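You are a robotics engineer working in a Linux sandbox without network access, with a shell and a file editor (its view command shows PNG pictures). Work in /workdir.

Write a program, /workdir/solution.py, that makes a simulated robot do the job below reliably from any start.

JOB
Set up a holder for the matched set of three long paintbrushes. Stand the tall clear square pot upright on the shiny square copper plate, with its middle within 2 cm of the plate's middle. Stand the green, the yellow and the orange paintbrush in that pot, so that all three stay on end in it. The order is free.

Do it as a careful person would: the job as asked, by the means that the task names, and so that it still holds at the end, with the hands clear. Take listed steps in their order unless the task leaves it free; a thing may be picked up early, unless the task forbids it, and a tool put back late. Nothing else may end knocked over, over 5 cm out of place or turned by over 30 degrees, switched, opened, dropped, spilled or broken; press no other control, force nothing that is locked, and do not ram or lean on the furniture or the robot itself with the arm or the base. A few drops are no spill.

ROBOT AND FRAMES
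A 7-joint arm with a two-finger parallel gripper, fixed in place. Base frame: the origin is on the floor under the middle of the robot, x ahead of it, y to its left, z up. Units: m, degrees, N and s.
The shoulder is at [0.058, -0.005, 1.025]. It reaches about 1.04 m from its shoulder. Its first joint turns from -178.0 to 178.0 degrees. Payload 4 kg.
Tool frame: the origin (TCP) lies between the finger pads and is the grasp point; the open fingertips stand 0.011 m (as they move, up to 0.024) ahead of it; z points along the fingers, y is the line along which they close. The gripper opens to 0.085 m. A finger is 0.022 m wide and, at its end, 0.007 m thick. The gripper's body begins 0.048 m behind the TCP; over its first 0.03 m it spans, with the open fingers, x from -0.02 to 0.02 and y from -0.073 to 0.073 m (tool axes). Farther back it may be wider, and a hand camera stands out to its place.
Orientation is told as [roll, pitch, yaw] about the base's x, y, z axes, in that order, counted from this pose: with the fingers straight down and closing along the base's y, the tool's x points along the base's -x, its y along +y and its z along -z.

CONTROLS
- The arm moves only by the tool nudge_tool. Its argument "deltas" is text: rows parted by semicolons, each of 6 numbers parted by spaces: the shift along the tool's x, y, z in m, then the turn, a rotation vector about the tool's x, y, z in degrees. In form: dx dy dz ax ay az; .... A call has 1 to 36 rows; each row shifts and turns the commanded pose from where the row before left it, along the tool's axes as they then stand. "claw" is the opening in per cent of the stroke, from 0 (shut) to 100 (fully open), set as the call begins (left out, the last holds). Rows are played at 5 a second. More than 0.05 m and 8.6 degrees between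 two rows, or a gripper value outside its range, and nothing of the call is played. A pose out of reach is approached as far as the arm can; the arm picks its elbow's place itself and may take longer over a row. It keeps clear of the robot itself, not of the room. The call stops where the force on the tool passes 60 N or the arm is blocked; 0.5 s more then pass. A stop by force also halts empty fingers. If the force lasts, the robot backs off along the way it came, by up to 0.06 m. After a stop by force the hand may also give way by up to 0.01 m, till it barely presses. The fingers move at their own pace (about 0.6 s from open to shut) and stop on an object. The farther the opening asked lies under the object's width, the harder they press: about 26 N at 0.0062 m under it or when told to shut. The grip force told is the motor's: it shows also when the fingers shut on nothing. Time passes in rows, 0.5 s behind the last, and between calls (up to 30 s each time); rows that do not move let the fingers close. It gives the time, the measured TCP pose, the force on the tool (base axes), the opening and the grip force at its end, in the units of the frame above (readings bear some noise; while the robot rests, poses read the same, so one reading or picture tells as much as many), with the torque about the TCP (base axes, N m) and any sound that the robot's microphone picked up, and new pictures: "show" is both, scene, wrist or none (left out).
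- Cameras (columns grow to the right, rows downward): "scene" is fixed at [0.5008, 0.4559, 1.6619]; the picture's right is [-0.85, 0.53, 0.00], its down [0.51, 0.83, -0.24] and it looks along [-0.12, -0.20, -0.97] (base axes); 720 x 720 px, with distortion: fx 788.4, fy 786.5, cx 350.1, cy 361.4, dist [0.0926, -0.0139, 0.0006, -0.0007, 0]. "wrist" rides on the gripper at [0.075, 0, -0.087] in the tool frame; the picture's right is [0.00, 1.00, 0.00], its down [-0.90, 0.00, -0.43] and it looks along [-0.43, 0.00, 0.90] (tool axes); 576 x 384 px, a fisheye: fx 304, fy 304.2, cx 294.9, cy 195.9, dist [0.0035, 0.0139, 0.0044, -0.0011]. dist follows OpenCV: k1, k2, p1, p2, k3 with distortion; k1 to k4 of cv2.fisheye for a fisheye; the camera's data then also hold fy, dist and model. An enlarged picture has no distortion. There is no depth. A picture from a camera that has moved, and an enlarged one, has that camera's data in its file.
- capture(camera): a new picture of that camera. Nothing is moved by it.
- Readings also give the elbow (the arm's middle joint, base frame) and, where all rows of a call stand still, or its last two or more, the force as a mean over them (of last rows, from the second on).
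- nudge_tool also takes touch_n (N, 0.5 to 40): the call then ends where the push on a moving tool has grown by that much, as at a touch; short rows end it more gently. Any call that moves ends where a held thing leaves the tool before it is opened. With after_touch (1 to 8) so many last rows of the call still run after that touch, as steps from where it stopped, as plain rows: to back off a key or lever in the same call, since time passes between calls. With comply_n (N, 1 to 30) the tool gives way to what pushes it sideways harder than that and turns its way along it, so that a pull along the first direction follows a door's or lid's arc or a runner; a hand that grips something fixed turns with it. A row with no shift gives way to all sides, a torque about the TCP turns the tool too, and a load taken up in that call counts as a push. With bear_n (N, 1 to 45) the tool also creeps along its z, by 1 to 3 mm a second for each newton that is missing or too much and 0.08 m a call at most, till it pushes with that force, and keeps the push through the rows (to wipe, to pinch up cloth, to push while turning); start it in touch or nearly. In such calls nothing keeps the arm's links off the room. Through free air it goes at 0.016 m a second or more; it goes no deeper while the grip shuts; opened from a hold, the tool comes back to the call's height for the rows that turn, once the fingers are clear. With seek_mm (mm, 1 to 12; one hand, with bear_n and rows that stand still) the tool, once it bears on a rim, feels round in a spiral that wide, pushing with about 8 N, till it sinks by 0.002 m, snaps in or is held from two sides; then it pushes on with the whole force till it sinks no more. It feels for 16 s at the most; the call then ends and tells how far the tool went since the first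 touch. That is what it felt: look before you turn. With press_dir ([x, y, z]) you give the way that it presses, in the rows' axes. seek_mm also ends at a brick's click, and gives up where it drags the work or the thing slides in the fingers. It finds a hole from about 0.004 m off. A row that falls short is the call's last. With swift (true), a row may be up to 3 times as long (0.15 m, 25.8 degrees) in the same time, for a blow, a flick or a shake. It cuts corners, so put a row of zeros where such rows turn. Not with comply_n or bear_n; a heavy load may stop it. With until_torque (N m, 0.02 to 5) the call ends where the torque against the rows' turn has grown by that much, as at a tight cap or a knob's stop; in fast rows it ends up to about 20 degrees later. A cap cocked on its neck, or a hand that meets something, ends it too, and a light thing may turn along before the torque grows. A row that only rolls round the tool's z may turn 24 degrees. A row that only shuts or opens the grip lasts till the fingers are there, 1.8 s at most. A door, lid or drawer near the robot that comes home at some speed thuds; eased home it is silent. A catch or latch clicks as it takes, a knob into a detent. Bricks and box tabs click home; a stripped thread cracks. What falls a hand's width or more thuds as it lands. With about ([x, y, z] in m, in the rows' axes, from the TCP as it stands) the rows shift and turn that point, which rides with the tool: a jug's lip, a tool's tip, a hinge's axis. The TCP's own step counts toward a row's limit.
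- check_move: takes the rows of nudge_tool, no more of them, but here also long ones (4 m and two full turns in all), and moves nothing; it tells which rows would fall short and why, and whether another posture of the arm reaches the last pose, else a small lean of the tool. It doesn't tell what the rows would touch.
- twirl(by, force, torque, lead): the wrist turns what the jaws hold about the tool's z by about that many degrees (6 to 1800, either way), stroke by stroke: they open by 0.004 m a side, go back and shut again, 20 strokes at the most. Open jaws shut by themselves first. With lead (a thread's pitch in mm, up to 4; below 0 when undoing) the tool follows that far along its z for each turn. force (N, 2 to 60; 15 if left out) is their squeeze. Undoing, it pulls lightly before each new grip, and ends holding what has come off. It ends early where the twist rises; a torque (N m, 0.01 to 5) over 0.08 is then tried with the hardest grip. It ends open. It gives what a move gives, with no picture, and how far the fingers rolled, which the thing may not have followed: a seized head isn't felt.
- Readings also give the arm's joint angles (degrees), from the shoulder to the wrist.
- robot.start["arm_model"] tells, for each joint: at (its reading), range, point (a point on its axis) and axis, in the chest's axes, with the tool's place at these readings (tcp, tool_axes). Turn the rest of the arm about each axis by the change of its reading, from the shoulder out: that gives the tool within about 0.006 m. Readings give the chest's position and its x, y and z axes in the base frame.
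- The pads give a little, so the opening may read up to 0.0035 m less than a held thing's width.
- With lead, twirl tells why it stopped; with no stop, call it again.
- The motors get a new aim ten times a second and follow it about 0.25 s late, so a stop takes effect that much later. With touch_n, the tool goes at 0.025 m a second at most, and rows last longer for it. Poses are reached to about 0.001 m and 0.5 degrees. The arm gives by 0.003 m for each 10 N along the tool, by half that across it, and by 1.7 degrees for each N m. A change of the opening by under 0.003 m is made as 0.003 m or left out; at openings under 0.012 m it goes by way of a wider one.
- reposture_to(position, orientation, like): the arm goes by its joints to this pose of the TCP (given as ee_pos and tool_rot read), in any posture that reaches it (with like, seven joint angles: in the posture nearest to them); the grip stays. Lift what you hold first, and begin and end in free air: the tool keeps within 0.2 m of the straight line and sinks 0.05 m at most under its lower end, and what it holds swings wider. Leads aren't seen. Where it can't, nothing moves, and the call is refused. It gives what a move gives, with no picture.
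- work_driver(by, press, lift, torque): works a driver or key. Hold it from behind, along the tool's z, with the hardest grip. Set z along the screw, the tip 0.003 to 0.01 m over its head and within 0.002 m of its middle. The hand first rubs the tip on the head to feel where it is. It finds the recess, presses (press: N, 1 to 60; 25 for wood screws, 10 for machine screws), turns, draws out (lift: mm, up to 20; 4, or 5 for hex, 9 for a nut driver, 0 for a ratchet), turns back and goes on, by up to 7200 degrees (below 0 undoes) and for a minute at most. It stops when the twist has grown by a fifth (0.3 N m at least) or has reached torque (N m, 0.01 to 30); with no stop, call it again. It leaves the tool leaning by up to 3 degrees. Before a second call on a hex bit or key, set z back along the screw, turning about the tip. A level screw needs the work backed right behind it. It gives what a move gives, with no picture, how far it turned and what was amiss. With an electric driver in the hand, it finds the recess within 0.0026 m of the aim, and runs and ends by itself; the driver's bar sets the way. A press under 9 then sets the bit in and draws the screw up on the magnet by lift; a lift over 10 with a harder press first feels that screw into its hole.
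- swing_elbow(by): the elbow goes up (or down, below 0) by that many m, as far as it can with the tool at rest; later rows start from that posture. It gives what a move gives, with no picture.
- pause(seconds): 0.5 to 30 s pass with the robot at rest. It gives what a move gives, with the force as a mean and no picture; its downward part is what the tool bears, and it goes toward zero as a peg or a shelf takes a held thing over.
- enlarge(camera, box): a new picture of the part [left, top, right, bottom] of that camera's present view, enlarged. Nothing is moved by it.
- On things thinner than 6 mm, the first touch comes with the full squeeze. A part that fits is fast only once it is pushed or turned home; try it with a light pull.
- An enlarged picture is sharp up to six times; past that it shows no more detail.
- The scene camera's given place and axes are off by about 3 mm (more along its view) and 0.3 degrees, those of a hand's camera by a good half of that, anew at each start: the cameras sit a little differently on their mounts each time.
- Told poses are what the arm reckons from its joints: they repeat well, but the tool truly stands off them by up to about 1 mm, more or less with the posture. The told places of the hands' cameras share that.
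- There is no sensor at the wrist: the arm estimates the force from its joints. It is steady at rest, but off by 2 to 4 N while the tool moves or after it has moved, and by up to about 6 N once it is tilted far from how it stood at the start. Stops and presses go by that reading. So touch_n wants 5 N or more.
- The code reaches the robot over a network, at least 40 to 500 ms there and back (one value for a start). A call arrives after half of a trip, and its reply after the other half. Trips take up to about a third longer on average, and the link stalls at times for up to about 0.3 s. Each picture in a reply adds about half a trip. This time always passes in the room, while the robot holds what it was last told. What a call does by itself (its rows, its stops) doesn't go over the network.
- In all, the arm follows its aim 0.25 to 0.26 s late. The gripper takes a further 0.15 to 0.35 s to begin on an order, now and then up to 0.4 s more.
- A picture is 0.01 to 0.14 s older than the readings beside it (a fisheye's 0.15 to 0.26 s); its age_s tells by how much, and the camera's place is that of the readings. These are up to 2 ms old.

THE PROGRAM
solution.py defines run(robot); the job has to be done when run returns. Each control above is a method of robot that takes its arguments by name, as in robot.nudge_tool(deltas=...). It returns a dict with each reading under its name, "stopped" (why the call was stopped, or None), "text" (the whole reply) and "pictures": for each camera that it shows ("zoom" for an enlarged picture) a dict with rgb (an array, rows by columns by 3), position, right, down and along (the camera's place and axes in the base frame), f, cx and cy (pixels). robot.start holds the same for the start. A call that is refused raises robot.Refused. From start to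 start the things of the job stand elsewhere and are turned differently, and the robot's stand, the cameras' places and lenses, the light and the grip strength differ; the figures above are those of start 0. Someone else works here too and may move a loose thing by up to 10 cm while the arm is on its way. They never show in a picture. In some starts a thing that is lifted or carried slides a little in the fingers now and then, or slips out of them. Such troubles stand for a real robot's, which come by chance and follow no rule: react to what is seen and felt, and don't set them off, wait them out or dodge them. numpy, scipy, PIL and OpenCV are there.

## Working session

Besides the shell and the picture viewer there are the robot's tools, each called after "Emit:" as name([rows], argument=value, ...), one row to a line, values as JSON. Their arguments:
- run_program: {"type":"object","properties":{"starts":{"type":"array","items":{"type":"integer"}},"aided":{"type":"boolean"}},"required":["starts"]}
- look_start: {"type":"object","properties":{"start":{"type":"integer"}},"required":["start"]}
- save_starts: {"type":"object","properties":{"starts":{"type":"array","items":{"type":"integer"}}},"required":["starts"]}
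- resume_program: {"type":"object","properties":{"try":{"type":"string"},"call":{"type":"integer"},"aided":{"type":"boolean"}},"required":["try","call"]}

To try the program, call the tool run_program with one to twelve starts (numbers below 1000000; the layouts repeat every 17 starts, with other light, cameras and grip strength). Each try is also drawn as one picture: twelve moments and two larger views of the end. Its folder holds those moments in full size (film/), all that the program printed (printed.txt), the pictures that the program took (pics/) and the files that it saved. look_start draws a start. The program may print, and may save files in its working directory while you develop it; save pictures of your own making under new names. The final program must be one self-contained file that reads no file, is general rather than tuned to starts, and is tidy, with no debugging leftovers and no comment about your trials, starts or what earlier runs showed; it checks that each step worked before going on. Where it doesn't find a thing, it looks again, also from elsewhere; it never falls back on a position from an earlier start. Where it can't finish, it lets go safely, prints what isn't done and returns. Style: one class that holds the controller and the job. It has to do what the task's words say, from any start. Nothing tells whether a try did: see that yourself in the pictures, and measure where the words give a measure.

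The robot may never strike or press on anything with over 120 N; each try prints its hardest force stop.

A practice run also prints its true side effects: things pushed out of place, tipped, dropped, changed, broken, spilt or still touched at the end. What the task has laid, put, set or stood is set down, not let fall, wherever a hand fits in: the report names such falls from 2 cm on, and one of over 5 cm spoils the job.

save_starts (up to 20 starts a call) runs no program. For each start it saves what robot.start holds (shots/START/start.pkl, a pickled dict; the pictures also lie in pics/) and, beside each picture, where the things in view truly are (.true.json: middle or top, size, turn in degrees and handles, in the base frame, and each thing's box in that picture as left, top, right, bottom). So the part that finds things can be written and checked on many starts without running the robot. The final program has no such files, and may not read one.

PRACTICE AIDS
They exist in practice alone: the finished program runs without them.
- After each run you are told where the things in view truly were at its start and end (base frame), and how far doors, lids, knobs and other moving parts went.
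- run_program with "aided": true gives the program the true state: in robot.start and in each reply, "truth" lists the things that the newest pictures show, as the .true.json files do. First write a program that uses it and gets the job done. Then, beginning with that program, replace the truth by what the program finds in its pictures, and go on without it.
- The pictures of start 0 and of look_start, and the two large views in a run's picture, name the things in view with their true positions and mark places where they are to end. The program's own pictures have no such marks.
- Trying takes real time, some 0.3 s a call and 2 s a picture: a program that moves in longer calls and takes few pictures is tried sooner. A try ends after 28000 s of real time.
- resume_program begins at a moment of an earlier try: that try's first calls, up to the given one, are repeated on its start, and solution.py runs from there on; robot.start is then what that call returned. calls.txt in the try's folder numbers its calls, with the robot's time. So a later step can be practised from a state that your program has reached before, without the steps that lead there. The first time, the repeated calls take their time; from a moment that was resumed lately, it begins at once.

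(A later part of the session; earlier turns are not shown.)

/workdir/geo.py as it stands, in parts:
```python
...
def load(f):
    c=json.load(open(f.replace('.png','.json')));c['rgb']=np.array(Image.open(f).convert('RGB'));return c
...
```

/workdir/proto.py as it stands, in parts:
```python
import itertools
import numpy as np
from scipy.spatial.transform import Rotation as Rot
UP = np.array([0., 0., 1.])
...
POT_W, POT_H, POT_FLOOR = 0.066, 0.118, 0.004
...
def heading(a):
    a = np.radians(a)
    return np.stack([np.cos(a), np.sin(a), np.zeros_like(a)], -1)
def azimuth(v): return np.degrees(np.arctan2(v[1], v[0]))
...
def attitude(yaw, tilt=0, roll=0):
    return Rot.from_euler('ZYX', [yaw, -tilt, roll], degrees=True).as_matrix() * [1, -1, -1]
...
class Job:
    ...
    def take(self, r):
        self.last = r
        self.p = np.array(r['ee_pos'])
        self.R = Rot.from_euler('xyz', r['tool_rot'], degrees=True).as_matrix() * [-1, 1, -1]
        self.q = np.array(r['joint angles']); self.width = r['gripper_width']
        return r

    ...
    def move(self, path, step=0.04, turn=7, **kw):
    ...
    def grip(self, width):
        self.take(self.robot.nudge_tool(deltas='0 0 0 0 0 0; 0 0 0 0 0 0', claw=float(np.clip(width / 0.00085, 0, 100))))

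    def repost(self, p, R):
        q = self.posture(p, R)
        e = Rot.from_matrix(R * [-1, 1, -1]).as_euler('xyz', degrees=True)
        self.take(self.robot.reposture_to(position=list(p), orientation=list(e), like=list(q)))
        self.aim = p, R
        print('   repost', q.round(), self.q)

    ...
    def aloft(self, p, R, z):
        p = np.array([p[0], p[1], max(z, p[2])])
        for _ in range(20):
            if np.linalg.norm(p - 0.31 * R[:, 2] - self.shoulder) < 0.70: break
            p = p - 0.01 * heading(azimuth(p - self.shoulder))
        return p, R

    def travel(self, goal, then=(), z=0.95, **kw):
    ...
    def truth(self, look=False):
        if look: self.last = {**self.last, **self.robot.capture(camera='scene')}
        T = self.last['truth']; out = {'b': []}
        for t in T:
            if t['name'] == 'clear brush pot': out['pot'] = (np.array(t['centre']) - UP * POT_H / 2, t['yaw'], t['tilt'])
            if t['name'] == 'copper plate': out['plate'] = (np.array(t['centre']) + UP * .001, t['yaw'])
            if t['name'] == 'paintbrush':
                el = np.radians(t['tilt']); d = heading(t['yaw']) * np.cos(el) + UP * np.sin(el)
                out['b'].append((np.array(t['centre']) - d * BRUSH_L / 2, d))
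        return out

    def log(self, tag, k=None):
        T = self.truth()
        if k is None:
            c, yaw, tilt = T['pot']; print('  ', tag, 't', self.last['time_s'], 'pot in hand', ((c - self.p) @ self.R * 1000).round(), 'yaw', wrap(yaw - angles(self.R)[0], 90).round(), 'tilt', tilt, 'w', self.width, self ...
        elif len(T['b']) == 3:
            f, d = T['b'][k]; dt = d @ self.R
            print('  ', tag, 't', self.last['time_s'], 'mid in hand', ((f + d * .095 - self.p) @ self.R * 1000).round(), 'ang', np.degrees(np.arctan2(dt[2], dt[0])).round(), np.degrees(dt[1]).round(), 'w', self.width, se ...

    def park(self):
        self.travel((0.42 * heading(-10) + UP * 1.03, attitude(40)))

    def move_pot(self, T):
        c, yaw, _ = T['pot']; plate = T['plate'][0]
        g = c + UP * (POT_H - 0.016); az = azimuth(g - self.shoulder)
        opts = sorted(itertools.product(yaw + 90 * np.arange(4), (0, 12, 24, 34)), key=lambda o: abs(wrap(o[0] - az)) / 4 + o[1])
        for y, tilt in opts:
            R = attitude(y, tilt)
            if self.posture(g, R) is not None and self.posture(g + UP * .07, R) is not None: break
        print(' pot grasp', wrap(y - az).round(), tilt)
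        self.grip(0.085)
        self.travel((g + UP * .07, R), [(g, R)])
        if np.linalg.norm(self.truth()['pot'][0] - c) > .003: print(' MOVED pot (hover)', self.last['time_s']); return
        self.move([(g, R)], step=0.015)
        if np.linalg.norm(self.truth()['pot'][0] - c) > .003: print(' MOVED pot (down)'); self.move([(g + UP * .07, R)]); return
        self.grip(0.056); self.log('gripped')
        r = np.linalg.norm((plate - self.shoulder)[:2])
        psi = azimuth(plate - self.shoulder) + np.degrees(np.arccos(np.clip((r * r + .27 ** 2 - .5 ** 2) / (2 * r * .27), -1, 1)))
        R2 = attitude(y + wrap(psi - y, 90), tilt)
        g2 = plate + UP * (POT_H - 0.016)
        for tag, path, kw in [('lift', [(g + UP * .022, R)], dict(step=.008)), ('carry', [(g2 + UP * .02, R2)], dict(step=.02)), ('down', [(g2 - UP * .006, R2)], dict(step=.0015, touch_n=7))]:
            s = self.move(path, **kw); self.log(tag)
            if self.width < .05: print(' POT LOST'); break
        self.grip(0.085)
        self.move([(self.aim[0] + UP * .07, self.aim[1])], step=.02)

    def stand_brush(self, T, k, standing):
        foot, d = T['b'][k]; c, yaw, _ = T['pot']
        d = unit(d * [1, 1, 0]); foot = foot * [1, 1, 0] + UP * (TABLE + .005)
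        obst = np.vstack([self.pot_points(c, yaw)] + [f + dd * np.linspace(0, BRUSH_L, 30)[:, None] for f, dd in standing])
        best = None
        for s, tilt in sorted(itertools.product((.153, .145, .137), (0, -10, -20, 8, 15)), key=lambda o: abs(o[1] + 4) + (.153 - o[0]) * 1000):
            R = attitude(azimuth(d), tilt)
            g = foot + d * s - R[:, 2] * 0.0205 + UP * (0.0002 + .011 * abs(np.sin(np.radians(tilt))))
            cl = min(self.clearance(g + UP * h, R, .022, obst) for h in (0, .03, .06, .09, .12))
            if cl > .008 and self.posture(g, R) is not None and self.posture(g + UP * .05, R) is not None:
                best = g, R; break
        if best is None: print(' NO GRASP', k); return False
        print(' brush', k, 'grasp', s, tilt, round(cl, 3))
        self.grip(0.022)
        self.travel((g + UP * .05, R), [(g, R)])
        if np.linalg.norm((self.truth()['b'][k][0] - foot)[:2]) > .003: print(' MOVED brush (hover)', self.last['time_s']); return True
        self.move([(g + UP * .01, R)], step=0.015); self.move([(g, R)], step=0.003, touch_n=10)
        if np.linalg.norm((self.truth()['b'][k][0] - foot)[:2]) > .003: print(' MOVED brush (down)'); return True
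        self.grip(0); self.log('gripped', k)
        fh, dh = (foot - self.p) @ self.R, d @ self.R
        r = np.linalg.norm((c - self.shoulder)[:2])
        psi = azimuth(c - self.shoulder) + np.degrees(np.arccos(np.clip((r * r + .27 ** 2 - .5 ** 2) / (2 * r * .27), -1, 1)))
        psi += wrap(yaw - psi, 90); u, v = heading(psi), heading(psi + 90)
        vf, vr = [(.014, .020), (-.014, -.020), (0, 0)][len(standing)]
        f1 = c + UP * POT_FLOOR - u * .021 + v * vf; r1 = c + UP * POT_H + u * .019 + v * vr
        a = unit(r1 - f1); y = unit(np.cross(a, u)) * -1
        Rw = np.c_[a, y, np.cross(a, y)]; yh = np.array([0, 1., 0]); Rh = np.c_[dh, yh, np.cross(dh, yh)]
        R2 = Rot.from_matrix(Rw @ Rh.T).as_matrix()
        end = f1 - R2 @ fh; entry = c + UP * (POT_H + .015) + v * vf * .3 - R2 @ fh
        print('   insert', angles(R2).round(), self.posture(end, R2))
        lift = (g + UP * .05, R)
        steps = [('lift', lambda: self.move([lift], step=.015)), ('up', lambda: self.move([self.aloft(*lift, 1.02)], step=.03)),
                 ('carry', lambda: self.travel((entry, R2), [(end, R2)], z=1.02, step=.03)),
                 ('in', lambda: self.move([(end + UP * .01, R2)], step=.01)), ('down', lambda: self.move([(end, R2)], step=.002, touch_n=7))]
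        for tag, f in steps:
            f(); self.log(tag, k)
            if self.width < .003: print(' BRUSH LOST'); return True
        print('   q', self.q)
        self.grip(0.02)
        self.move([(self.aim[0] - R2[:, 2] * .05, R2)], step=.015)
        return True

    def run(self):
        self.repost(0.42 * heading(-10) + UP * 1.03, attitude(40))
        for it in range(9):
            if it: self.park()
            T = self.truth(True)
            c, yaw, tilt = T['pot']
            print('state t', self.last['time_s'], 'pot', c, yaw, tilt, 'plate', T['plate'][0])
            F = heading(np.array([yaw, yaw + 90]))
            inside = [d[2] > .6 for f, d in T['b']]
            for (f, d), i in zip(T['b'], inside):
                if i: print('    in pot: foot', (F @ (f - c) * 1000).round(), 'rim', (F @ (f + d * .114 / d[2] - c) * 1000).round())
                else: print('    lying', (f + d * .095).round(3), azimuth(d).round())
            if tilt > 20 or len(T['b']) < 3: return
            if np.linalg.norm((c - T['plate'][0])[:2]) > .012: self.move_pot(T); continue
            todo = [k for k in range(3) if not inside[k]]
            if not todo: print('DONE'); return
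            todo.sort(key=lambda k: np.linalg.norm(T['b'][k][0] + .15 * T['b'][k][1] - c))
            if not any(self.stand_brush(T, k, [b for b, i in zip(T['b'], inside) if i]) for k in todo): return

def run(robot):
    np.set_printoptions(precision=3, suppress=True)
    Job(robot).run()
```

View /workdir/v/m1.png

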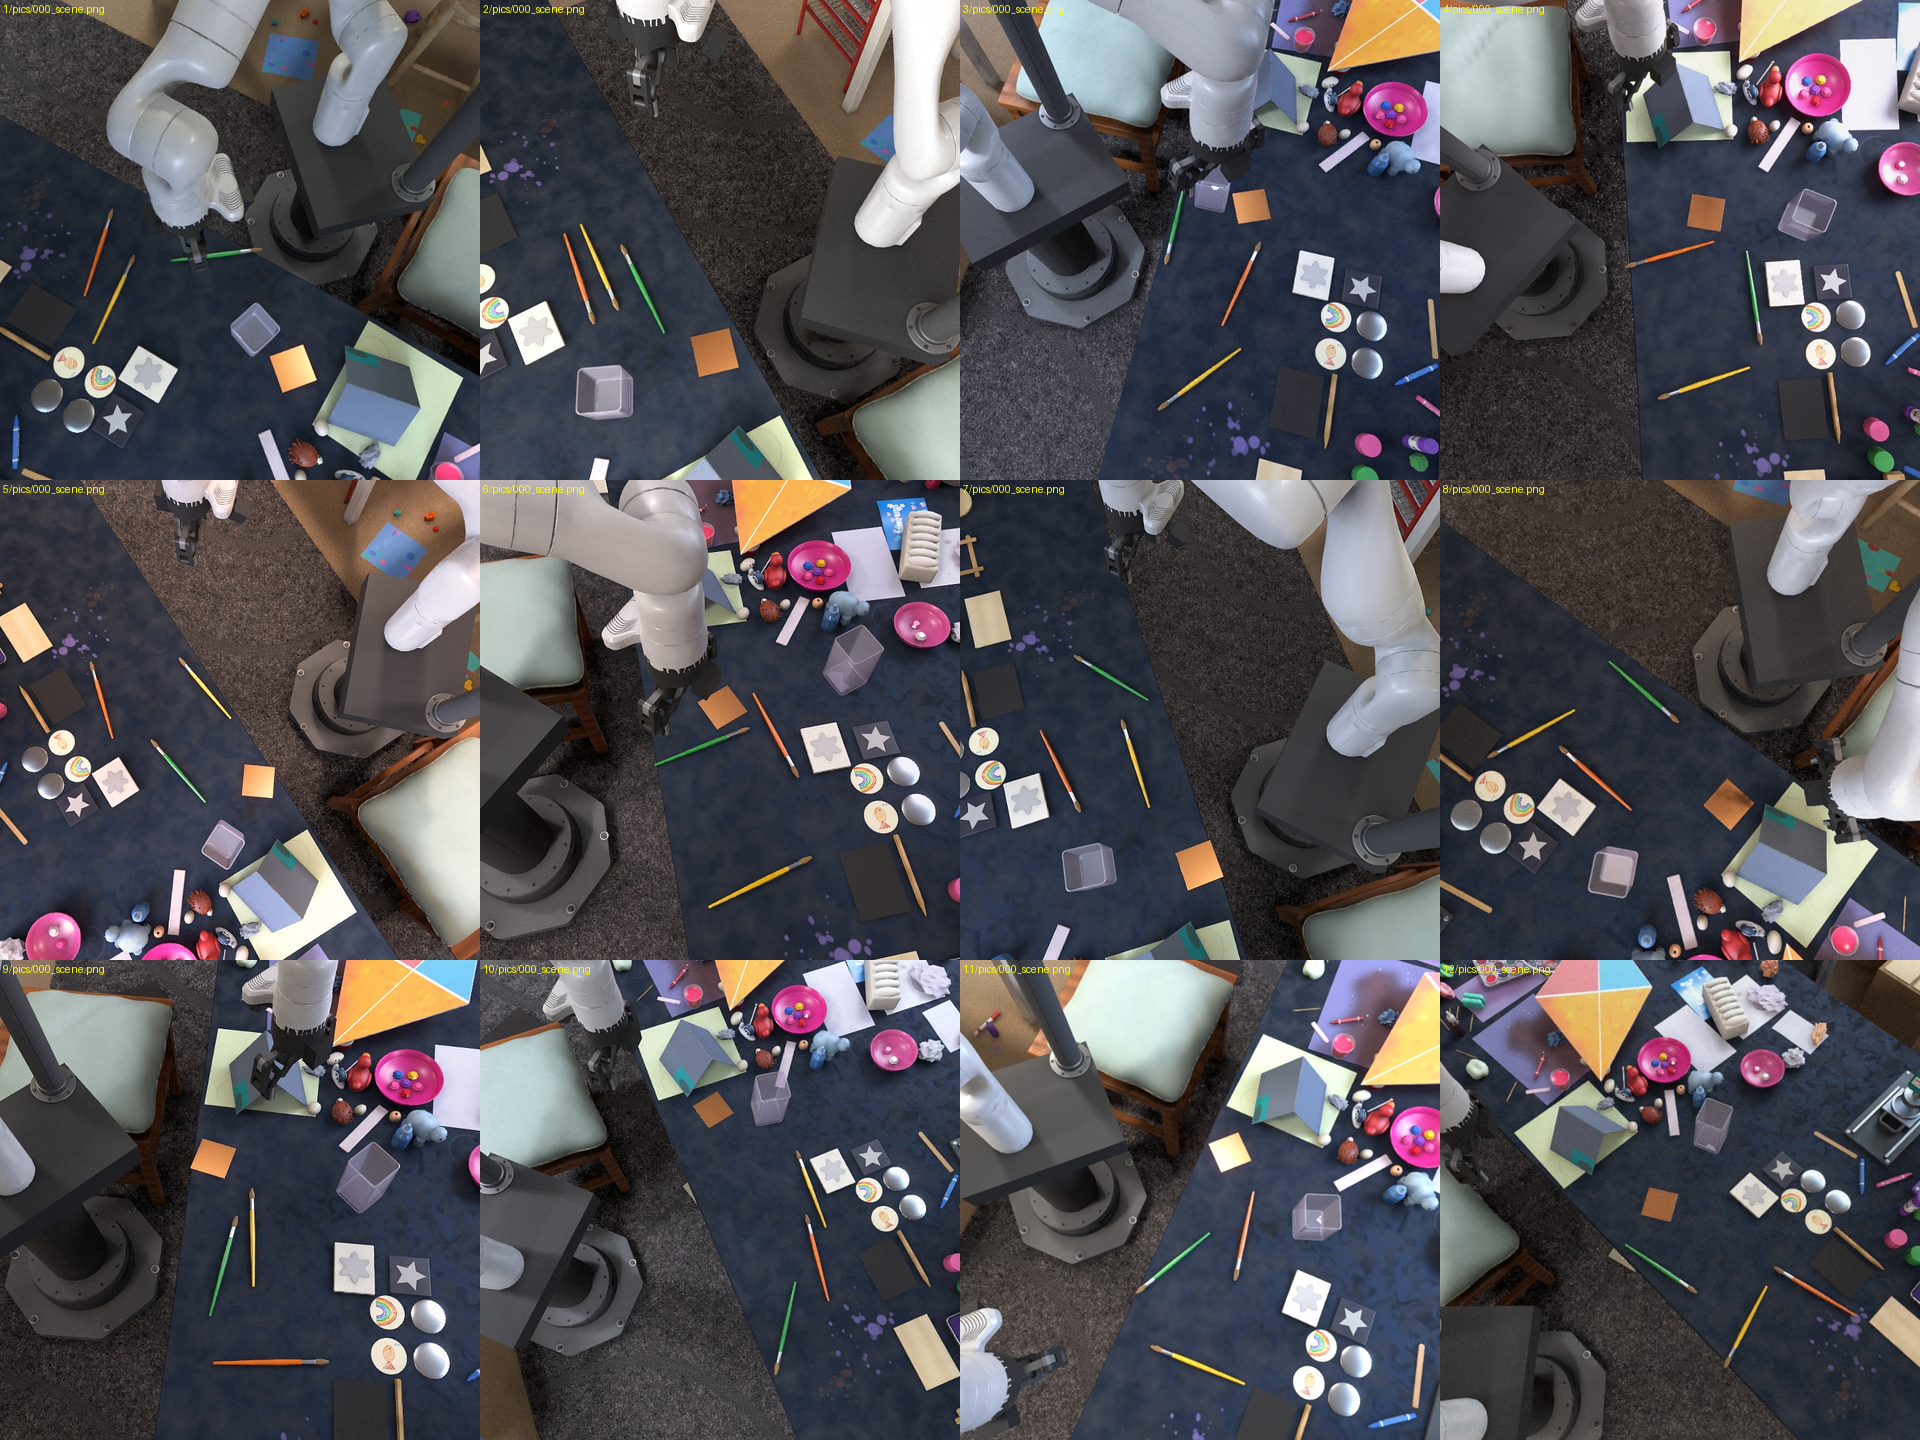

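```bash
cd /workdir && python3 - <<'E'
s=open('proto.py').read()
s=s.replace("import itertools\n","import itertools, pickle, builtins\nLOG=open('log.txt','w')\ndef print(*a): builtins.print(*a,file=LOG,flush=True)\n")
s=s.replace("    def park(self):","""    n = 0
    def snap(self, tag, k=None, cams=('wrist',), zoom=None):
        pics = {}; truth = {}
        for c in cams:
            r = self.robot.capture(camera=c); pics[c] = r['pictures'][c]; truth[c] = r.get('truth')
        if zoom:
            r = self.robot.enlarge(camera='wrist', box=zoom); pics['zoom'] = r['pictures']['zoom']
        self.n += 1
        r = self.robot.nudge_tool(deltas='0 0 0 0 0 0'); self.take(r)
        pickle.dump(dict(tag=tag, k=k, pics=pics, truth=truth, p=self.p, R=self.R, width=self.width, q=self.q, all=r['truth']), open('d%02d_%s.pkl' % (self.n, tag), 'wb'))

    def park(self):""")
s=s.replace("if look: self.last = {**self.last, **self.robot.capture(camera='scene')}","if look: self.snap('survey', cams=('wrist', 'scene'))")
s=s.replace("""        self.grip(0.085)
        self.travel((g + UP * .07, R), [(g, R)])
""","""        self.grip(0.085)
        self.travel((plate + UP * .23, attitude(azimuth(plate - self.shoulder), 5))); self.snap('plate', cams=('wrist', 'scene'))
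        self.travel((g + UP * .09, R), [(g, R)]); self.snap('pothover', cams=('wrist', 'scene'))
""")
s=s.replace("(POT_H - 0.016)","(POT_H - 0.025)")
s=s.replace("self.grip(0.056); self.log('gripped')","self.snap('potlow', cams=('wrist', 'scene')); self.grip(0.056); self.log('gripped')")
s=s.replace("            s = self.move(path, **kw); self.log(tag)\n","            s = self.move(path, **kw); self.log(tag)\n            if tag == 'carry': self.snap('potover', cams=('wrist', 'scene'))\n")
s=s.replace("self.move([(self.aim[0] + UP * .07, self.aim[1])], step=.02)","self.move([(self.aim[0] + UP * .09, self.aim[1])], step=.02); self.snap('potset', cams=('wrist', 'scene'))")
s=s.replace("""        self.grip(0.022)
        self.travel((g + UP * .05, R), [(g, R)])
""","""        self.grip(0.06)
        self.travel((g + UP * .07, R), [(g, R)]); self.snap('hover', k, cams=('wrist', 'scene')); self.grip(0.022)
""")
s=s.replace("        self.grip(0); self.log('gripped', k)","        self.snap('low', k, cams=('wrist', 'scene')); self.grip(0); self.log('gripped', k)")
s=s.replace("key=lambda o: abs(o[1] + 4)","key=lambda o: abs(o[1] + (0, 8, 15)[len(standing)])").replace("(0, -10, -20, 8, 15)","(0, -7, -14, -20, 8, 15)")
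s=s.replace("u * .021 + v * vf","u * .015 + v * vf").replace("u * .019 + v * vr","u * .017 + v * vr")
s=s.replace("""('carry', lambda: self.travel((entry, R2), [(end, R2)], z=1.02, step=.03)),
                 ('in', lambda: self.move([(end + UP * .01, R2)], step=.01))""","""('carry', lambda: self.travel((entry - u * .07, R2), [(entry, R2), (end, R2)], z=1.02, step=.03)),
                 ('in', lambda: self.move([(entry, R2), (end + UP * .01, R2)], step=.01))""")
s=s.replace("            f(); self.log(tag, k)\n","            f(); self.log(tag, k)\n            if tag in ('lift', 'carry', 'down'): self.snap(tag, k, cams=('wrist', 'scene'), zoom=[173, 140, 413, 380] if tag != 'down' else None)\n")
s=s.replace("""        self.move([(self.aim[0] - R2[:, 2] * .05, R2)], step=.015)
""","""        self.move([(self.aim[0] - R2[:, 2] * .05, R2)], step=.015)
        self.grip(0.085); self.move([(self.aim[0] - R2[:, 2] * .07, R2)], step=.025); self.snap('inspect', k, cams=('wrist', 'scene'))
""")
s=s.replace("if it: self.park()","if it: self.move([self.aloft(*self.aim, 1.0)]); self.repost(0.42 * heading(-10) + UP * 1.03, attitude(40))")
s=s.replace("    Job(robot).run()","    try: Job(robot).run()\n    except robot.Refused as e: print('REFUSED', e)")
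open('solution.py','w').write(s); open('collect.py','w').write(s)
E
cat runs/007_start1/printed.txt | grep -n -B4 -A2 LOST; cat runs/007_start3/printed.txt | grep -n -B4 -A2 LOST; df -h /workdir | tail -1
```

```text
49-   up t 145.6 mid in hand [-62.  -1.  19.] ang -13.0 1.0 w 0.008 31.6
50-   short: would fall short: row 5, 6, 7, 8, 9, 10, 11, 12 (row 5: the arm would meet the robot's body; short by 0.005 m and 3.0 degrees; another posture of the arm reaches the last pose)
51-   STOP stopped in row 9: the held thing left the tool; the commanded pose is now the measured one [0.467 0.238 1.02 ] 0.0
52-   carry t 149.4 mid in hand [-74. -56. 292.] ang -151.0 9.0 w 0.0 24.3
53: BRUSH LOST
54-state t 156.3 pot [0.295 0.465 0.722] 133.0 0 plate [0.295 0.465 0.722]
55-    in pot: foot [-28.  13.] rim [25. 21.]
/dev/vda        252G  1.8G   80G   3% /
```

Emit:
run_program(starts=[13,14,15,16,18,25], aided=true)

```text
start 13: the program ran to its end; ended at 187 s after 169 calls; force stops 0; side effects: paintbrush on the floor; picture: runs/011_start13/film.png
truly, at the start (base frame, m): clear brush pot middle [0.553, 0.504, 0.779], turned -5.0 degrees; copper plate middle [0.282, 0.34, 0.721], turned 49.0 degrees; paintbrush middle [0.557, 0.129, 0.725], turned -60.0 degrees; clear pot top [0.553, 0.504, 0.724], turned -5.0 degrees; paintbrush middle [0.454, 0.116, 0.725], turned 140.0 degrees; paintbrush middle [0.459, 0.311, 0.725], turned -86.0 degrees; wet plaster plaque middle [0.601, 0.367, 0.724], turned -45.0 degrees; rainbow picture disc middle [0.691, 0.355, 0.721], turned -45.0 degrees; powdered star tile middle [0.672, 0.432, 0.722], turned -45.0 degrees; fish picture disc middle [0.742, 0.304, 0.721], turned -45.0 degrees; badge shell middle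 [0.739, 0.403, 0.722], turned -45.0 degrees; scratch art board middle [0.779, 0.2, 0.721], turned -45.0 degrees; badge shell middle [0.79, 0.352, 0.722], turned -45.0 degrees; puff paint bottle lid middle [0.476, 0.615, 0.778], turned -45.0 degrees; wooden stylus middle [0.822, 0.242, 0.724], turned -45.0 degrees; dry clay piece middle [0.312, 0.542, 0.73], turned -95.0 degrees
truly, at the end (base frame, m): clear brush pot middle [0.283, 0.34, 0.781], turned -30.0 degrees; copper plate middle [0.282, 0.34, 0.721], turned 49.0 degrees; paintbrush middle [0.267, 0.349, 0.817], turned 151.0 degrees; clear pot top [0.283, 0.34, 0.726], turned -30.0 degrees; paintbrush middle [0.401, 0.01, 0.01], turned 126.0 degrees; paintbrush middle [0.278, 0.37, 0.817], turned -52.0 degrees

start 14: the program ran to its end; ended at 268 s after 177 calls; force stops 0; side effects: none; picture: runs/011_start14/film.png
truly, at the start (base frame, m): clear brush pot middle [0.479, 0.521, 0.779], turned 114.0 degrees; copper plate middle [0.286, 0.38, 0.721], turned -179.0 degrees; paintbrush middle [0.508, 0.135, 0.725], turned 133.0 degrees; clear pot top [0.479, 0.521, 0.724], turned 114.0 degrees; paintbrush middle [0.509, 0.338, 0.725], turned -165.0 degrees; paintbrush middle [0.621, 0.207, 0.725], turned -143.0 degrees; folded card middle [0.208, 0.581, 0.767], turned -33.0 degrees; green paper middle [0.177, 0.601, 0.72], its own corners [[0.027, 0.597, 0.72], [0.159, 0.452, 0.72], [0.326, 0.605, 0.72], [0.194, 0.75, 0.72]], 100% lying open; dry clay piece middle [0.312, 0.613, 0.73], turned -95.0 degrees; clay hedgehog middle [0.354, 0.649, 0.733], turned 145.0 degrees; crumpled tissue middle [0.242, 0.678, 0.726], turned 31.0 degrees; clay snail middle [0.29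, 0.703, 0.738], turned 155.0 degrees; clay scraper middle [0.408, 0.658, 0.722], turned -83.0 degrees; dry clay piece middle [0.374, 0.68, 0.729], turned -95.0 degrees
truly, at the end (base frame, m): clear brush pot middle [0.286, 0.38, 0.781], turned 146.0 degrees; copper plate middle [0.286, 0.38, 0.721], turned -179.0 degrees; paintbrush middle [0.289, 0.405, 0.812], turned 131.0 degrees; clear pot top [0.286, 0.38, 0.726], turned 146.0 degrees; paintbrush middle [0.261, 0.37, 0.814], turned -17.0 degrees; paintbrush middle [0.276, 0.387, 0.812], turned 146.0 degrees

start 15: the program ran to its end; ended at 216 s after 162 calls; force stops 0; side effects: none; picture: runs/011_start15/film.png
truly, at the start (base frame, m): clear brush pot middle [0.5, 0.514, 0.779], turned -141.0 degrees; copper plate middle [0.364, 0.5, 0.721], turned 159.0 degrees; paintbrush middle [0.62, 0.134, 0.725], turned 149.0 degrees; clear pot top [0.5, 0.514, 0.724], turned -141.0 degrees; paintbrush middle [0.401, 0.243, 0.725], turned -42.0 degrees; paintbrush middle [0.511, 0.363, 0.725], turned 146.0 degrees; folded card middle [0.208, 0.581, 0.767], turned -33.0 degrees; green paper middle [0.177, 0.601, 0.72], its own corners [[0.027, 0.597, 0.72], [0.159, 0.452, 0.72], [0.326, 0.605, 0.72], [0.194, 0.75, 0.72]], 100% lying open; dry clay piece middle [0.312, 0.613, 0.73], turned -95.0 degrees; crumpled tissue middle [0.242, 0.678, 0.726], turned 31.0 degrees; spatula middle [0.072, 0.717, 0.721], turned 10.0 degrees; slime cup middle [0.131, 0.737, 0.737], turned -45.0 degrees; toothpick middle [0.007, 0.714, 0.721], turned -107.0 degrees; clay snail middle [0.29, 0.703, 0.738], turned 155.0 degrees; dry clay piece middle [0.25, 0.731, 0.728], turned -95.0 degrees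; clay hedgehog middle [0.354, 0.649, 0.733], turned 145.0 degrees
truly, at the end (base frame, m): clear brush pot middle [0.364, 0.501, 0.781], turned -152.0 degrees; copper plate middle [0.364, 0.5, 0.721], turned 159.0 degrees; paintbrush middle [0.358, 0.511, 0.812], turned 118.0 degrees; clear pot top [0.364, 0.501, 0.726], turned -152.0 degrees; paintbrush middle [0.377, 0.521, 0.812], turned 103.0 degrees; paintbrush middle [0.339, 0.501, 0.812], turned 132.0 degrees

start 16: the program ran to its end; ended at 162 s after 150 calls; force stops 0; side effects: none; picture: runs/011_start16/film.png
truly, at the start (base frame, m): clear brush pot middle [0.56, 0.642, 0.779], turned 55.0 degrees; copper plate middle [0.376, 0.451, 0.721], turned 118.0 degrees; paintbrush middle [0.513, 0.115, 0.725], turned 122.0 degrees; clear pot top [0.56, 0.642, 0.724], turned 55.0 degrees; paintbrush middle [0.51, 0.217, 0.725], turned 136.0 degrees; paintbrush middle [0.554, 0.263, 0.725], turned -29.0 degrees; scratch art board middle [0.779, 0.27, 0.721], turned -45.0 degrees; blank plywood gift tag middle [0.892, 0.14, 0.721], turned -45.0 degrees
truly, at the end (base frame, m): clear brush pot middle [0.376, 0.452, 0.781], turned 29.0 degrees; copper plate middle [0.376, 0.451, 0.721], turned 118.0 degrees; paintbrush middle [0.387, 0.472, 0.812], turned 107.0 degrees; clear pot top [0.376, 0.452, 0.726], turned 29.0 degrees; paintbrush middle [0.352, 0.452, 0.812], turned 131.0 degrees; paintbrush middle [0.607, 0.351, 0.725], turned -136.0 degrees

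start 18: the program ran to its end; ended at 240 s after 168 calls; force stops 0; side effects: paintbrush on the floor; picture: runs/011_start18/film.png
truly, at the start (base frame, m): clear brush pot middle [0.352, 0.383, 0.779], turned 117.0 degrees; copper plate middle [0.296, 0.465, 0.721], turned 94.0 degrees; paintbrush middle [0.381, 0.209, 0.725], turned 172.0 degrees; clear pot top [0.352, 0.383, 0.724], turned 117.0 degrees; paintbrush middle [0.6, 0.241, 0.725], turned -126.0 degrees; paintbrush middle [0.612, 0.137, 0.725], turned -118.0 degrees
truly, at the end (base frame, m): clear brush pot middle [0.296, 0.465, 0.781], turned 132.0 degrees; copper plate middle [0.296, 0.465, 0.721], turned 94.0 degrees; paintbrush middle [0.29, 0.088, 0.032], turned 24.0 degrees; clear pot top [0.296, 0.465, 0.726], turned 132.0 degrees; paintbrush middle [0.303, 0.488, 0.812], turned 116.0 degrees; paintbrush middle [0.284, 0.478, 0.816], turned 132.0 degrees

start 25: the program ran to its end; ended at 175 s after 163 calls; force stops 0; side effects: none; picture: runs/011_start25/film.png
truly, at the start (base frame, m): clear brush pot middle [0.481, 0.526, 0.779], turned 72.0 degrees; copper plate middle [0.255, 0.442, 0.721], turned 39.0 degrees; paintbrush middle [0.389, 0.197, 0.725], turned 130.0 degrees; clear pot top [0.481, 0.526, 0.724], turned 72.0 degrees; paintbrush middle [0.618, 0.249, 0.725], turned 22.0 degrees; paintbrush middle [0.506, 0.354, 0.725], turned -49.0 degrees; folded card middle [0.173, 0.546, 0.767], turned -33.0 degrees; green paper middle [0.141, 0.566, 0.72], its own corners [[-0.008, 0.562, 0.72], [0.123, 0.417, 0.72], [0.291, 0.569, 0.72], [0.159, 0.715, 0.72]], 100% lying open; dry clay piece middle [0.277,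 0.577, 0.73], turned -95.0 degrees; clay hedgehog middle [0.319, 0.613, 0.733], turned 145.0 degrees; crumpled tissue middle [0.206, 0.642, 0.726], turned 31.0 degrees; clay snail middle [0.255, 0.668, 0.738], turned 155.0 degrees; dry clay piece middle [0.339, 0.645, 0.729], turned -95.0 degrees; clay scraper middle [0.373, 0.622, 0.722], turned -83.0 degrees; dry clay piece middle [0.215, 0.696, 0.728], turned -95.0 degrees; clay duck middle [0.285, 0.695, 0.749], turned 120.0 degrees
truly, at the end (base frame, m): clear brush pot middle [0.255, 0.442, 0.781], turned 54.0 degrees; copper plate middle [0.255, 0.442, 0.721], turned 39.0 degrees; paintbrush middle [0.232, 0.431, 0.812], turned 157.0 degrees; clear pot top [0.255, 0.442, 0.726], turned 54.0 degrees; paintbrush middle [0.24, 0.452, 0.817], turned 145.0 degrees; paintbrush middle [0.257, 0.465, 0.812], turned 131.0 degrees
```

```bash
cd /workdir && for s in 13 16 18; do echo == $s; cut -c1-170 runs/011_start$s/log.txt | grep -v "in pot" ; done; for s in 14 15 25; do echo == $s; grep -c . runs/011_start$s/log.txt; grep -E "LOST|MOVED|short|REF|off" runs/011_start$s/log.txt | cut -c1-170; done
```

```text
== 13
   repost [-13.   9.  -1. 100.   0.  71.  52.] [ -9.9   8.6   2.2 100.2  -0.2  71.3  52.2]
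state t 6.2 pot [0.553 0.504 0.72 ] -5.0 0 plate [0.282 0.34  0.722]
    lying [0.557 0.129 0.725] -60.0
    lying [0.454 0.116 0.725] 140.0
    lying [0.459 0.311 0.725] -86.0
 pot grasp 39.0 0
   gripped t 19.7 pot in hand [ 1.  0. 93.] yaw 0.0 tilt 0 w 0.066 28.9
   lift t 20.9 pot in hand [ 1. -0. 93.] yaw 0.0 tilt 0 w 0.066 28.7
   carry t 24.8 pot in hand [ 1. -0. 93.] yaw 0.0 tilt 0 w 0.066 29.0
   STOP stopped in row 17: the force on the tool changed by as much as was asked; the commanded pose now lies on the row's line, as far along as the tool got [0.282 0.34 
   down t 29.8 pot in hand [ 0.  0. 93.] yaw 0.0 tilt 0 w 0.066 29.0
   repost [-13.   9.  -1. 100.   0.  71.  52.] [-13.4   8.8  -1.7 100.1   0.1  71.2  51.8]
state t 39.6 pot [0.282 0.34  0.722] -30.0 0 plate [0.282 0.34  0.722]
    lying [0.557 0.129 0.725] -60.0
    lying [0.454 0.116 0.725] 140.0
    lying [0.459 0.311 0.725] -86.0
 brush 2 grasp 0.153 0 0.096
   gripped t 53.9 mid in hand [-58.   0.  20.] ang -1.0 0.0 w 0.0084 32.7
   insert [161.  74. -11.] [ 27.273  58.671  11.165  96.787 -53.346  97.24  169.   ]
   lift t 55.3 mid in hand [-57.   0.  21.] ang -1.0 0.0 w 0.0084 32.8
   STOP stopped in row 7: the held thing left the tool; the commanded pose is now the measured one [0.463 0.253 0.971] 0.0
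   up t 58.2 mid in hand [ 68. -26. 246.] ang -48.0 -4.0 w 0.0 26.3
 BRUSH LOST
   repost [-13.   9.  -1. 100.   0.  71.  52.] [-11.9   8.7   0.2 100.1  -0.3  71.2  52. ]
state t 69.2 pot [0.282 0.34  0.722] -30.0 0 plate [0.282 0.34  0.722]
    lying [0.559 0.13  0.724] -61.0
    lying [0.513 0.19  0.724] 101.0
 brush 2 grasp 0.153 -7 0.111
   gripped t 81.8 mid in hand [-59.   0.  30.] ang -16.0 -0.0 w 0.0059 31.3
   insert [143.  67.   8.] [ 30.307  56.193   8.883  89.502 -52.458  94.165 153.129]
   lift t 83.1 mid in hand [-58.  -0.  29.] ang -16.0 -0.0 w 0.0059 30.7
   up t 86.3 mid in hand [-59.   1.  30.] ang -17.0 -0.0 w 0.0059 31.2
   carry t 90.4 mid in hand [-58.  -0.  32.] ang -10.0 -1.0 w 0.0055 31.3
   in t 96.0 mid in hand [-58.  -0.  34.] ang -11.0 -0.0 w 0.0055 30.5
   off (np.float64(0.0037867061951440267), np.float64(0.18932578176983395)) [  0.7  65.9 -44.7  88.2 -18.6  72.1 122.8]
   down t 97.8 mid in hand [-58.   1.  34.] ang -11.0 -0.0 w 0.0055 30.6
   q [  0.7  65.9 -44.7  88.2 -18.6  72.1 122.8]
   repost [-13.   9.  -1. 100.   0.  71.  52.] [-15.5   8.8  -4.2 100.    0.7  71.3  51. ]
state t 111.6 pot [0.282 0.34  0.722] -30.0 0 plate [0.282 0.34  0.722]
    lying [0.559 0.13  0.724] -62.0
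 brush 0 grasp 0.153 -14 0.337
   gripped t 125.3 mid in hand [-66.  -0.  40.] ang -41.0 -0.0 w 0.0092 32.5
   insert [150.  60.   0.] [ 33.165  49.78   13.261  96.97  -51.545  88.803 158.18 ]
   lift t 126.7 mid in hand [-60.  -0.  55.] ang -43.0 -0.0 w 0.0092 32.4
   STOP stopped in row 6: the held thing left the tool; the commanded pose is now the measured one [0.594 0.065 0.951] 0.0
   up t 129.5 mid in hand [ 40.   2. 223.] ang -40.0 -0.0 w 0.0 24.4
 BRUSH LOST
   repost [-13.   9.  -1. 100.   0.  71.  52.] [-12.5   8.7  -0.7 100.    0.   71.4  51.7]
state t 137.5 pot [0.282 0.34  0.722] -30.0 0 plate [0.282 0.34  0.722]
    lying [0.585 0.078 0.725] -62.0
 brush 0 grasp 0.153 -14 0.39
   gripped t 151.5 mid in hand [-64.  -0.  41.] ang -41.0 0.0 w 0.0088 32.6
   insert [150.  60.  -0.] [ 33.009  49.961  13.246  96.81  -51.562  89.01  158.372]
   lift t 152.9 mid in hand [-64.  -0.  41.] ang -41.0 0.0 w 0.0088 33.2
   up t 156.1 mid in hand [-63.  -0.  43.] ang -42.0 0.0 w 0.0088 32.7
   carry t 165.7 mid in hand [-63.  -0.  43.] ang -18.0 0.0 w 0.0088 32.6
   in t 171.1 mid in hand [-63.  -0.  43.] ang -18.0 0.0 w 0.0088 32.9
   STOP stopped in row 4: the force on the tool changed by as much as was asked; the commanded pose now lies on the row's line, as far along as the tool got [0.277 0.343 
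   down t 172.4 mid in hand [-63.  -0.  42.] ang -18.0 0.0 w 0.0088 32.6
   q [  8.1  52.5 -27.1  95.6 -31.2  72.4 137.9]
   repost [-13.   9.  -1. 100.   0.  71.  52.] [-10.3   8.6   2.2 100.1  -0.7  71.3  52.8]
state t 187.0 pot [0.283 0.34  0.722] -30.0 0 plate [0.282 0.34  0.722]
DONE
== 16
   repost [-13.   9.  -1. 100.   0.  71.  52.] [-13.7   8.7  -2.  100.1   0.3  71.2  51.6]
state t 6.8 pot [0.56  0.642 0.72 ] 55.0 0 plate [0.376 0.451 0.722]
    lying [0.513 0.115 0.725] 122.0
    lying [0.51  0.217 0.725] 136.0
    lying [0.554 0.263 0.725] -29.0
 pot grasp 3.0 24
   gripped t 21.6 pot in hand [-40.   0.  87.] yaw -0.0 tilt 0 w 0.0683 35.2
   lift t 22.8 pot in hand [-39.   0.  87.] yaw 0.0 tilt 0 w 0.0683 35.0
   carry t 26.3 pot in hand [-40.   0.  87.] yaw -0.0 tilt 0 w 0.0683 35.2
   STOP stopped in row 16: the force on the tool changed by as much as was asked; the commanded pose now lies on the row's line, as far along as the tool got [0.376 0.452
   down t 31.3 pot in hand [-39.   1.  87.] yaw -0.0 tilt 0 w 0.0683 35.0
   repost [-13.   9.  -1. 100.   0.  71.  52.] [-10.9   8.6   1.3 100.2  -0.3  71.1  52.1]
state t 43.4 pot [0.376 0.451 0.722] 29.0 0 plate [0.376 0.451 0.722]
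    lying [0.513 0.115 0.725] 122.0
    lying [0.51  0.217 0.725] 136.0
    lying [0.554 0.263 0.725] -29.0
 brush 1 grasp 0.153 0 0.08
   gripped t 58.0 mid in hand [-58.   0.  21.] ang 0.0 0.0 w 0.0086 35.9
   insert [130.  74. -11.] [ 17.511  57.645  -7.923 100.723 -75.339  71.816 159.444]
   lift t 59.4 mid in hand [-58.  -1.  21.] ang 0.0 0.0 w 0.0086 35.4
   up t 62.9 mid in hand [-58.  -0.  21.] ang 0.0 0.0 w 0.0086 35.8
   carry t 66.4 mid in hand [-57.  -0.  21.] ang -1.0 0.0 w 0.0086 35.3
   in t 72.3 mid in hand [-58.   0.  21.] ang -1.0 0.0 w 0.0086 35.6
   down t 74.2 mid in hand [-57.   0.  21.] ang -0.0 -0.0 w 0.0086 35.4
   q [ -7.   71.4 -50.   99.7 -42.1  41.5 138.2]
   repost [-13.   9.  -1. 100.   0.  71.  52.] [-12.8   8.6  -0.8 100.2  -0.1  71.2  52. ]
state t 89.3 pot [0.376 0.451 0.722] 29.0 0 plate [0.376 0.451 0.722]
    lying [0.513 0.115 0.725] 122.0
    lying [0.554 0.263 0.725] -29.0
 brush 0 grasp 0.153 -7 0.152
   gripped t 102.8 mid in hand [-57.   0.  29.] ang -7.0 -0.0 w 0.0086 35.7
   insert [112.  67.   8.] [ 18.932  56.58   -9.555  89.787 -66.932  68.454 139.041]
   lift t 104.3 mid in hand [-57.   0.  30.] ang -7.0 -0.0 w 0.0086 35.7
   up t 107.9 mid in hand [-57.  -0.  29.] ang -7.0 -0.0 w 0.0086 36.0
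   carry t 111.4 mid in hand [-56.   0.  29.] ang -8.0 -0.0 w 0.0086 35.3
   in t 117.3 mid in hand [-57.  -1.  29.] ang -8.0 -0.0 w 0.0086 35.5
   down t 119.2 mid in hand [-57.   0.  30.] ang -8.0 -0.0 w 0.0086 35.1
   q [  0.5  65.5 -43.7  89.2 -38.6  48.4 121.7]
   repost [-13.   9.  -1. 100.   0.  71.  52.] [-15.4   9.   -4.   99.8   0.5  71.4  51.4]
state t 133.3 pot [0.376 0.452 0.722] 29.0 0 plate [0.376 0.451 0.722]
    lying [0.554 0.263 0.725] -29.0
 brush 2 grasp 0.153 -14 0.241
   gripped t 147.0 mid in hand [-56.  -0.  37.] ang -14.0 -0.0 w 0.0086 35.9
   insert [119.  60.   0.] [ 23.2    49.766  -5.27   96.336 -67.666  63.832 141.278]
   lift t 148.5 mid in hand [-55.  -1.  37.] ang -14.0 -0.0 w 0.0086 36.2
   up t 152.0 mid in hand [-55.  -0.  38.] ang -15.0 -0.0 w 0.0086 35.3
   STOP stopped in row 12: the held thing left the tool; the commanded pose is now the measured one [0.509 0.304 1.02 ] 0.0
   carry t 155.0 mid in hand [ 15.  19. 312.] ang -57.0 -3.0 w 0.0 26.6
 BRUSH LOST
   repost [-13.   9.  -1. 100.   0.  71.  52.] [-10.7   8.5   1.2 100.2  -0.1  71.2  52.1]
state t 161.8 pot [0.376 0.452 0.722] 29.0 0 plate [0.376 0.451 0.722]
DONE
== 18
   repost [-12.   9.  -1. 100.   0.  71.  52.] [-13.    8.7  -1.4 100.    0.3  71.3  51.3]
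state t 7.5 pot [0.352 0.383 0.72 ] 117.0 0 plate [0.296 0.465 0.722]
    lying [0.381 0.209 0.725] 172.0
    lying [0.6   0.241 0.725] -126.0
    lying [0.612 0.137 0.725] -118.0
 pot grasp -26.0 0
   gripped t 25.1 pot in hand [ 0. -0. 93.] yaw 0.0 tilt 0 w 0.066 27.6
   lift t 26.4 pot in hand [ 0. -0. 93.] yaw 0.0 tilt 0 w 0.066 28.2
   carry t 28.3 pot in hand [ 1. -0. 93.] yaw -0.0 tilt 0 w 0.066 27.5
   STOP stopped in row 18: the force on the tool changed by as much as was asked; the commanded pose now lies on the row's line, as far along as the tool got [0.296 0.465
   down t 34.4 pot in hand [-0. -0. 93.] yaw -0.0 tilt 0 w 0.066 28.0
   repost [-12.   9.  -1. 100.   0.  71.  52.] [-11.7   8.6   0.2 100.1   0.1  71.2  51.9]
state t 47.8 pot [0.296 0.465 0.722] 132.0 0 plate [0.296 0.465 0.722]
    lying [0.381 0.209 0.725] 172.0
    lying [0.6   0.241 0.725] -126.0
    lying [0.612 0.137 0.725] -118.0
 brush 0 grasp 0.153 0 0.128
   gripped t 65.2 mid in hand [-57.   0.  21.] ang -0.0 0.0 w 0.0085 31.8
   insert [143.  74. -11.] [ 27.541  57.207  -2.478 100.74  -71.885  78.114 160.732]
   lift t 66.8 mid in hand [-45.   1.  49.] ang -20.0 -1.0 w 0.0 2.4
 BRUSH LOST
   repost [-12.   9.  -1. 100.   0.  71.  52.] [-15.2   8.9  -3.6  99.8   0.4  71.4  51.6]
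state t 76.9 pot [0.296 0.465 0.722] 132.0 0 plate [0.296 0.465 0.722]
    lying [0.6   0.241 0.725] -126.0
    lying [0.612 0.137 0.725] -118.0
 brush 1 grasp 0.153 -7 0.275
   gripped t 95.4 mid in hand [-58.   0.  29.] ang -8.0 0.0 w 0.0085 31.6
   insert [125.  67.   8.] [ 28.859  56.004  -4.86   90.321 -65.281  74.534 141.536]
   lift t 97.0 mid in hand [-59.   0.  30.] ang -7.0 0.0 w 0.0085 31.9
   up t 102.2 mid in hand [-58.   1.  30.] ang -7.0 0.0 w 0.0085 31.8
   carry t 114.4 mid in hand [-58.   0.  30.] ang -8.0 0.0 w 0.0085 31.7
   q [ -3.5  90.9 -84.6  89.   25.7  49.2  73.9]
   off (np.float64(0.0026752030669200707), np.float64(0.30936884901459333)) [-11.7  81.6 -92.4  79.5  18.   68.8  72.8]
   repost [-12.   9.  -1. 100.   0.  71.  52.] [-15.5   8.6  -4.2 100.2   0.6  71.1  51.2]
state t 141.8 pot [0.296 0.465 0.722] 132.0 0 plate [0.296 0.465 0.722]
    lying [0.612 0.137 0.725] -118.0
 brush 2 grasp 0.153 -14 0.372
   gripped t 160.5 mid in hand [-56.  -0.  37.] ang -15.0 0.0 w 0.0085 32.1
   insert [132.  60.  -0.] [ 32.497  49.296  -0.932  97.216 -65.358  69.654 144.38 ]
   STOP stopped in row 4: the held thing left the tool; the commanded pose is now the measured one [0.583 0.081 0.797] 0.0
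   lift t 162.3 mid in hand [-25.  -2.  78.] ang -18.0 -1.0 w 0.0 25.9
 BRUSH LOST
   repost [-12.   9.  -1. 100.   0.  71.  52.] [-10.5   8.6   1.8 100.3  -0.5  71.1  52.4]
state t 176.9 pot [0.296 0.465 0.722] 132.0 0 plate [0.296 0.465 0.722]
    lying [0.604 0.118 0.725] -117.0
 brush 2 grasp 0.153 -14 0.384
   gripped t 195.2 mid in hand [-55.   0.  37.] ang -16.0 -1.0 w 0.0085 32.1
   insert [132.  61.  -0.] [ 32.373  49.4    -0.968  97.299 -65.454  69.766 144.642]
   lift t 196.7 mid in hand [-55.   0.  38.] ang -16.0 0.0 w 0.0085 32.0
   up t 202.0 mid in hand [-56.  -0.  37.] ang -15.0 -0.0 w 0.0085 31.7
   carry t 213.5 mid in hand [-55.   0.  37.] ang -15.0 0.0 w 0.0085 32.3
   in t 221.2 mid in hand [-55.  -0.  37.] ang -15.0 0.0 w 0.0085 31.9
   down t 223.2 mid in hand [-55.  -0.  37.] ang -15.0 0.0 w 0.0085 31.5
   q [  3.7  63.3 -51.9  95.9 -22.9  43.5 113.5]
   repost [-12.   9.  -1. 100.   0.  71.  52.] [-14.2   8.8  -2.6 100.    0.4  71.2  51.6]
state t 240.1 pot [0.296 0.465 0.722] 132.0 0 plate [0.296 0.465 0.722]
DONE
== 14
67
 MOVED brush (down)
== 15
59
== 25
61
   off (np.float64(0.002984142109161581), np.float64(0.042856761737183266)) [  5.3  67.4 -50.5  93.3 -22.7  55.2 120.8]
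   off (np.float64(0.002536787874435213), np.float64(0.07970380303683515)) [  1.6  66.  -50.   89.5 -21.1  62.6 119.8]
```

```bash
cd /workdir && cat > ds.py <<'E'
import pickle,glob,numpy as np,cv2
from PIL import Image, ImageDraw
def hd(a): a=np.radians(a); return np.array([np.cos(a),np.sin(a),0])
def files(tag,run='011_start*'): return sorted(glob.glob(f'/workdir/runs/{run}/d*_{tag}.pkl'))
def get(f): return pickle.load(open(f,'rb'))
def sheet(out,ims,cols,w,labels=None):
    ims=[Image.fromarray(i) for i in ims]
    ims=[i.resize((w,int(i.height*w/i.width)),Image.LANCZOS) for i in ims]
    rows=[ims[k:k+cols] for k in range(0,len(ims),cols)]
    M=Image.new('RGB',(w*min(cols,len(ims)),sum(max(i.height for i in r) for r in rows)));y=0;n=0
    for r in rows:
        for k,i in enumerate(r):
            M.paste(i,(k*w,y))
            if labels: ImageDraw.Draw(M).text((k*w+3,y+3),labels[n],fill=(255,255,0))
            n+=1
        y+=max(i.height for i in r)
    M.save(out)
def name(f): return f.split('/')[-2].split('_')[1]+'/'+f.split('/')[-1][:-4]
E
python3 - <<'E'
from ds import *
F=sorted(glob.glob('runs/011_start15/d*.pkl'))
F=[f for f in F if 'survey' not in f]
F=F[:11]+[F[-3],F[-1],F[-7]]+[files('inspect','011_start25')[-1],files('inspect','011_start14')[-1]]
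sheet('v/m2.png',[get(f)['pics']['wrist']['rgb'] for f in F],4,480,[name(f) for f in F])
d=get(F[-1]); print([ {k:v for k,v in t.items()} for t in d['all'] if t['name']=='paintbrush'])
E
```

```text
[{'name': 'paintbrush', 'centre': [0.289, 0.405, 0.812], 'size': [0.19, 0.01, 0.01], 'yaw': 131.0, 'tilt': 67, 'foot_top_z': [0.723, 0.9]}, {'name': 'paintbrush', 'centre': [0.261, 0.37, 0.814], 'size': [0.19, 0.01, 0.01], 'yaw': -17.0, 'tilt': 113, 'foot_top_z': [0.724, 0.904]}, {'name': 'paintbrush', 'centre': [0.276, 0.387, 0.812], 'size': [0.19, 0.01, 0.01], 'yaw': 146.0, 'tilt': 65, 'foot_top_z': [0.724, 0.9]}]
```

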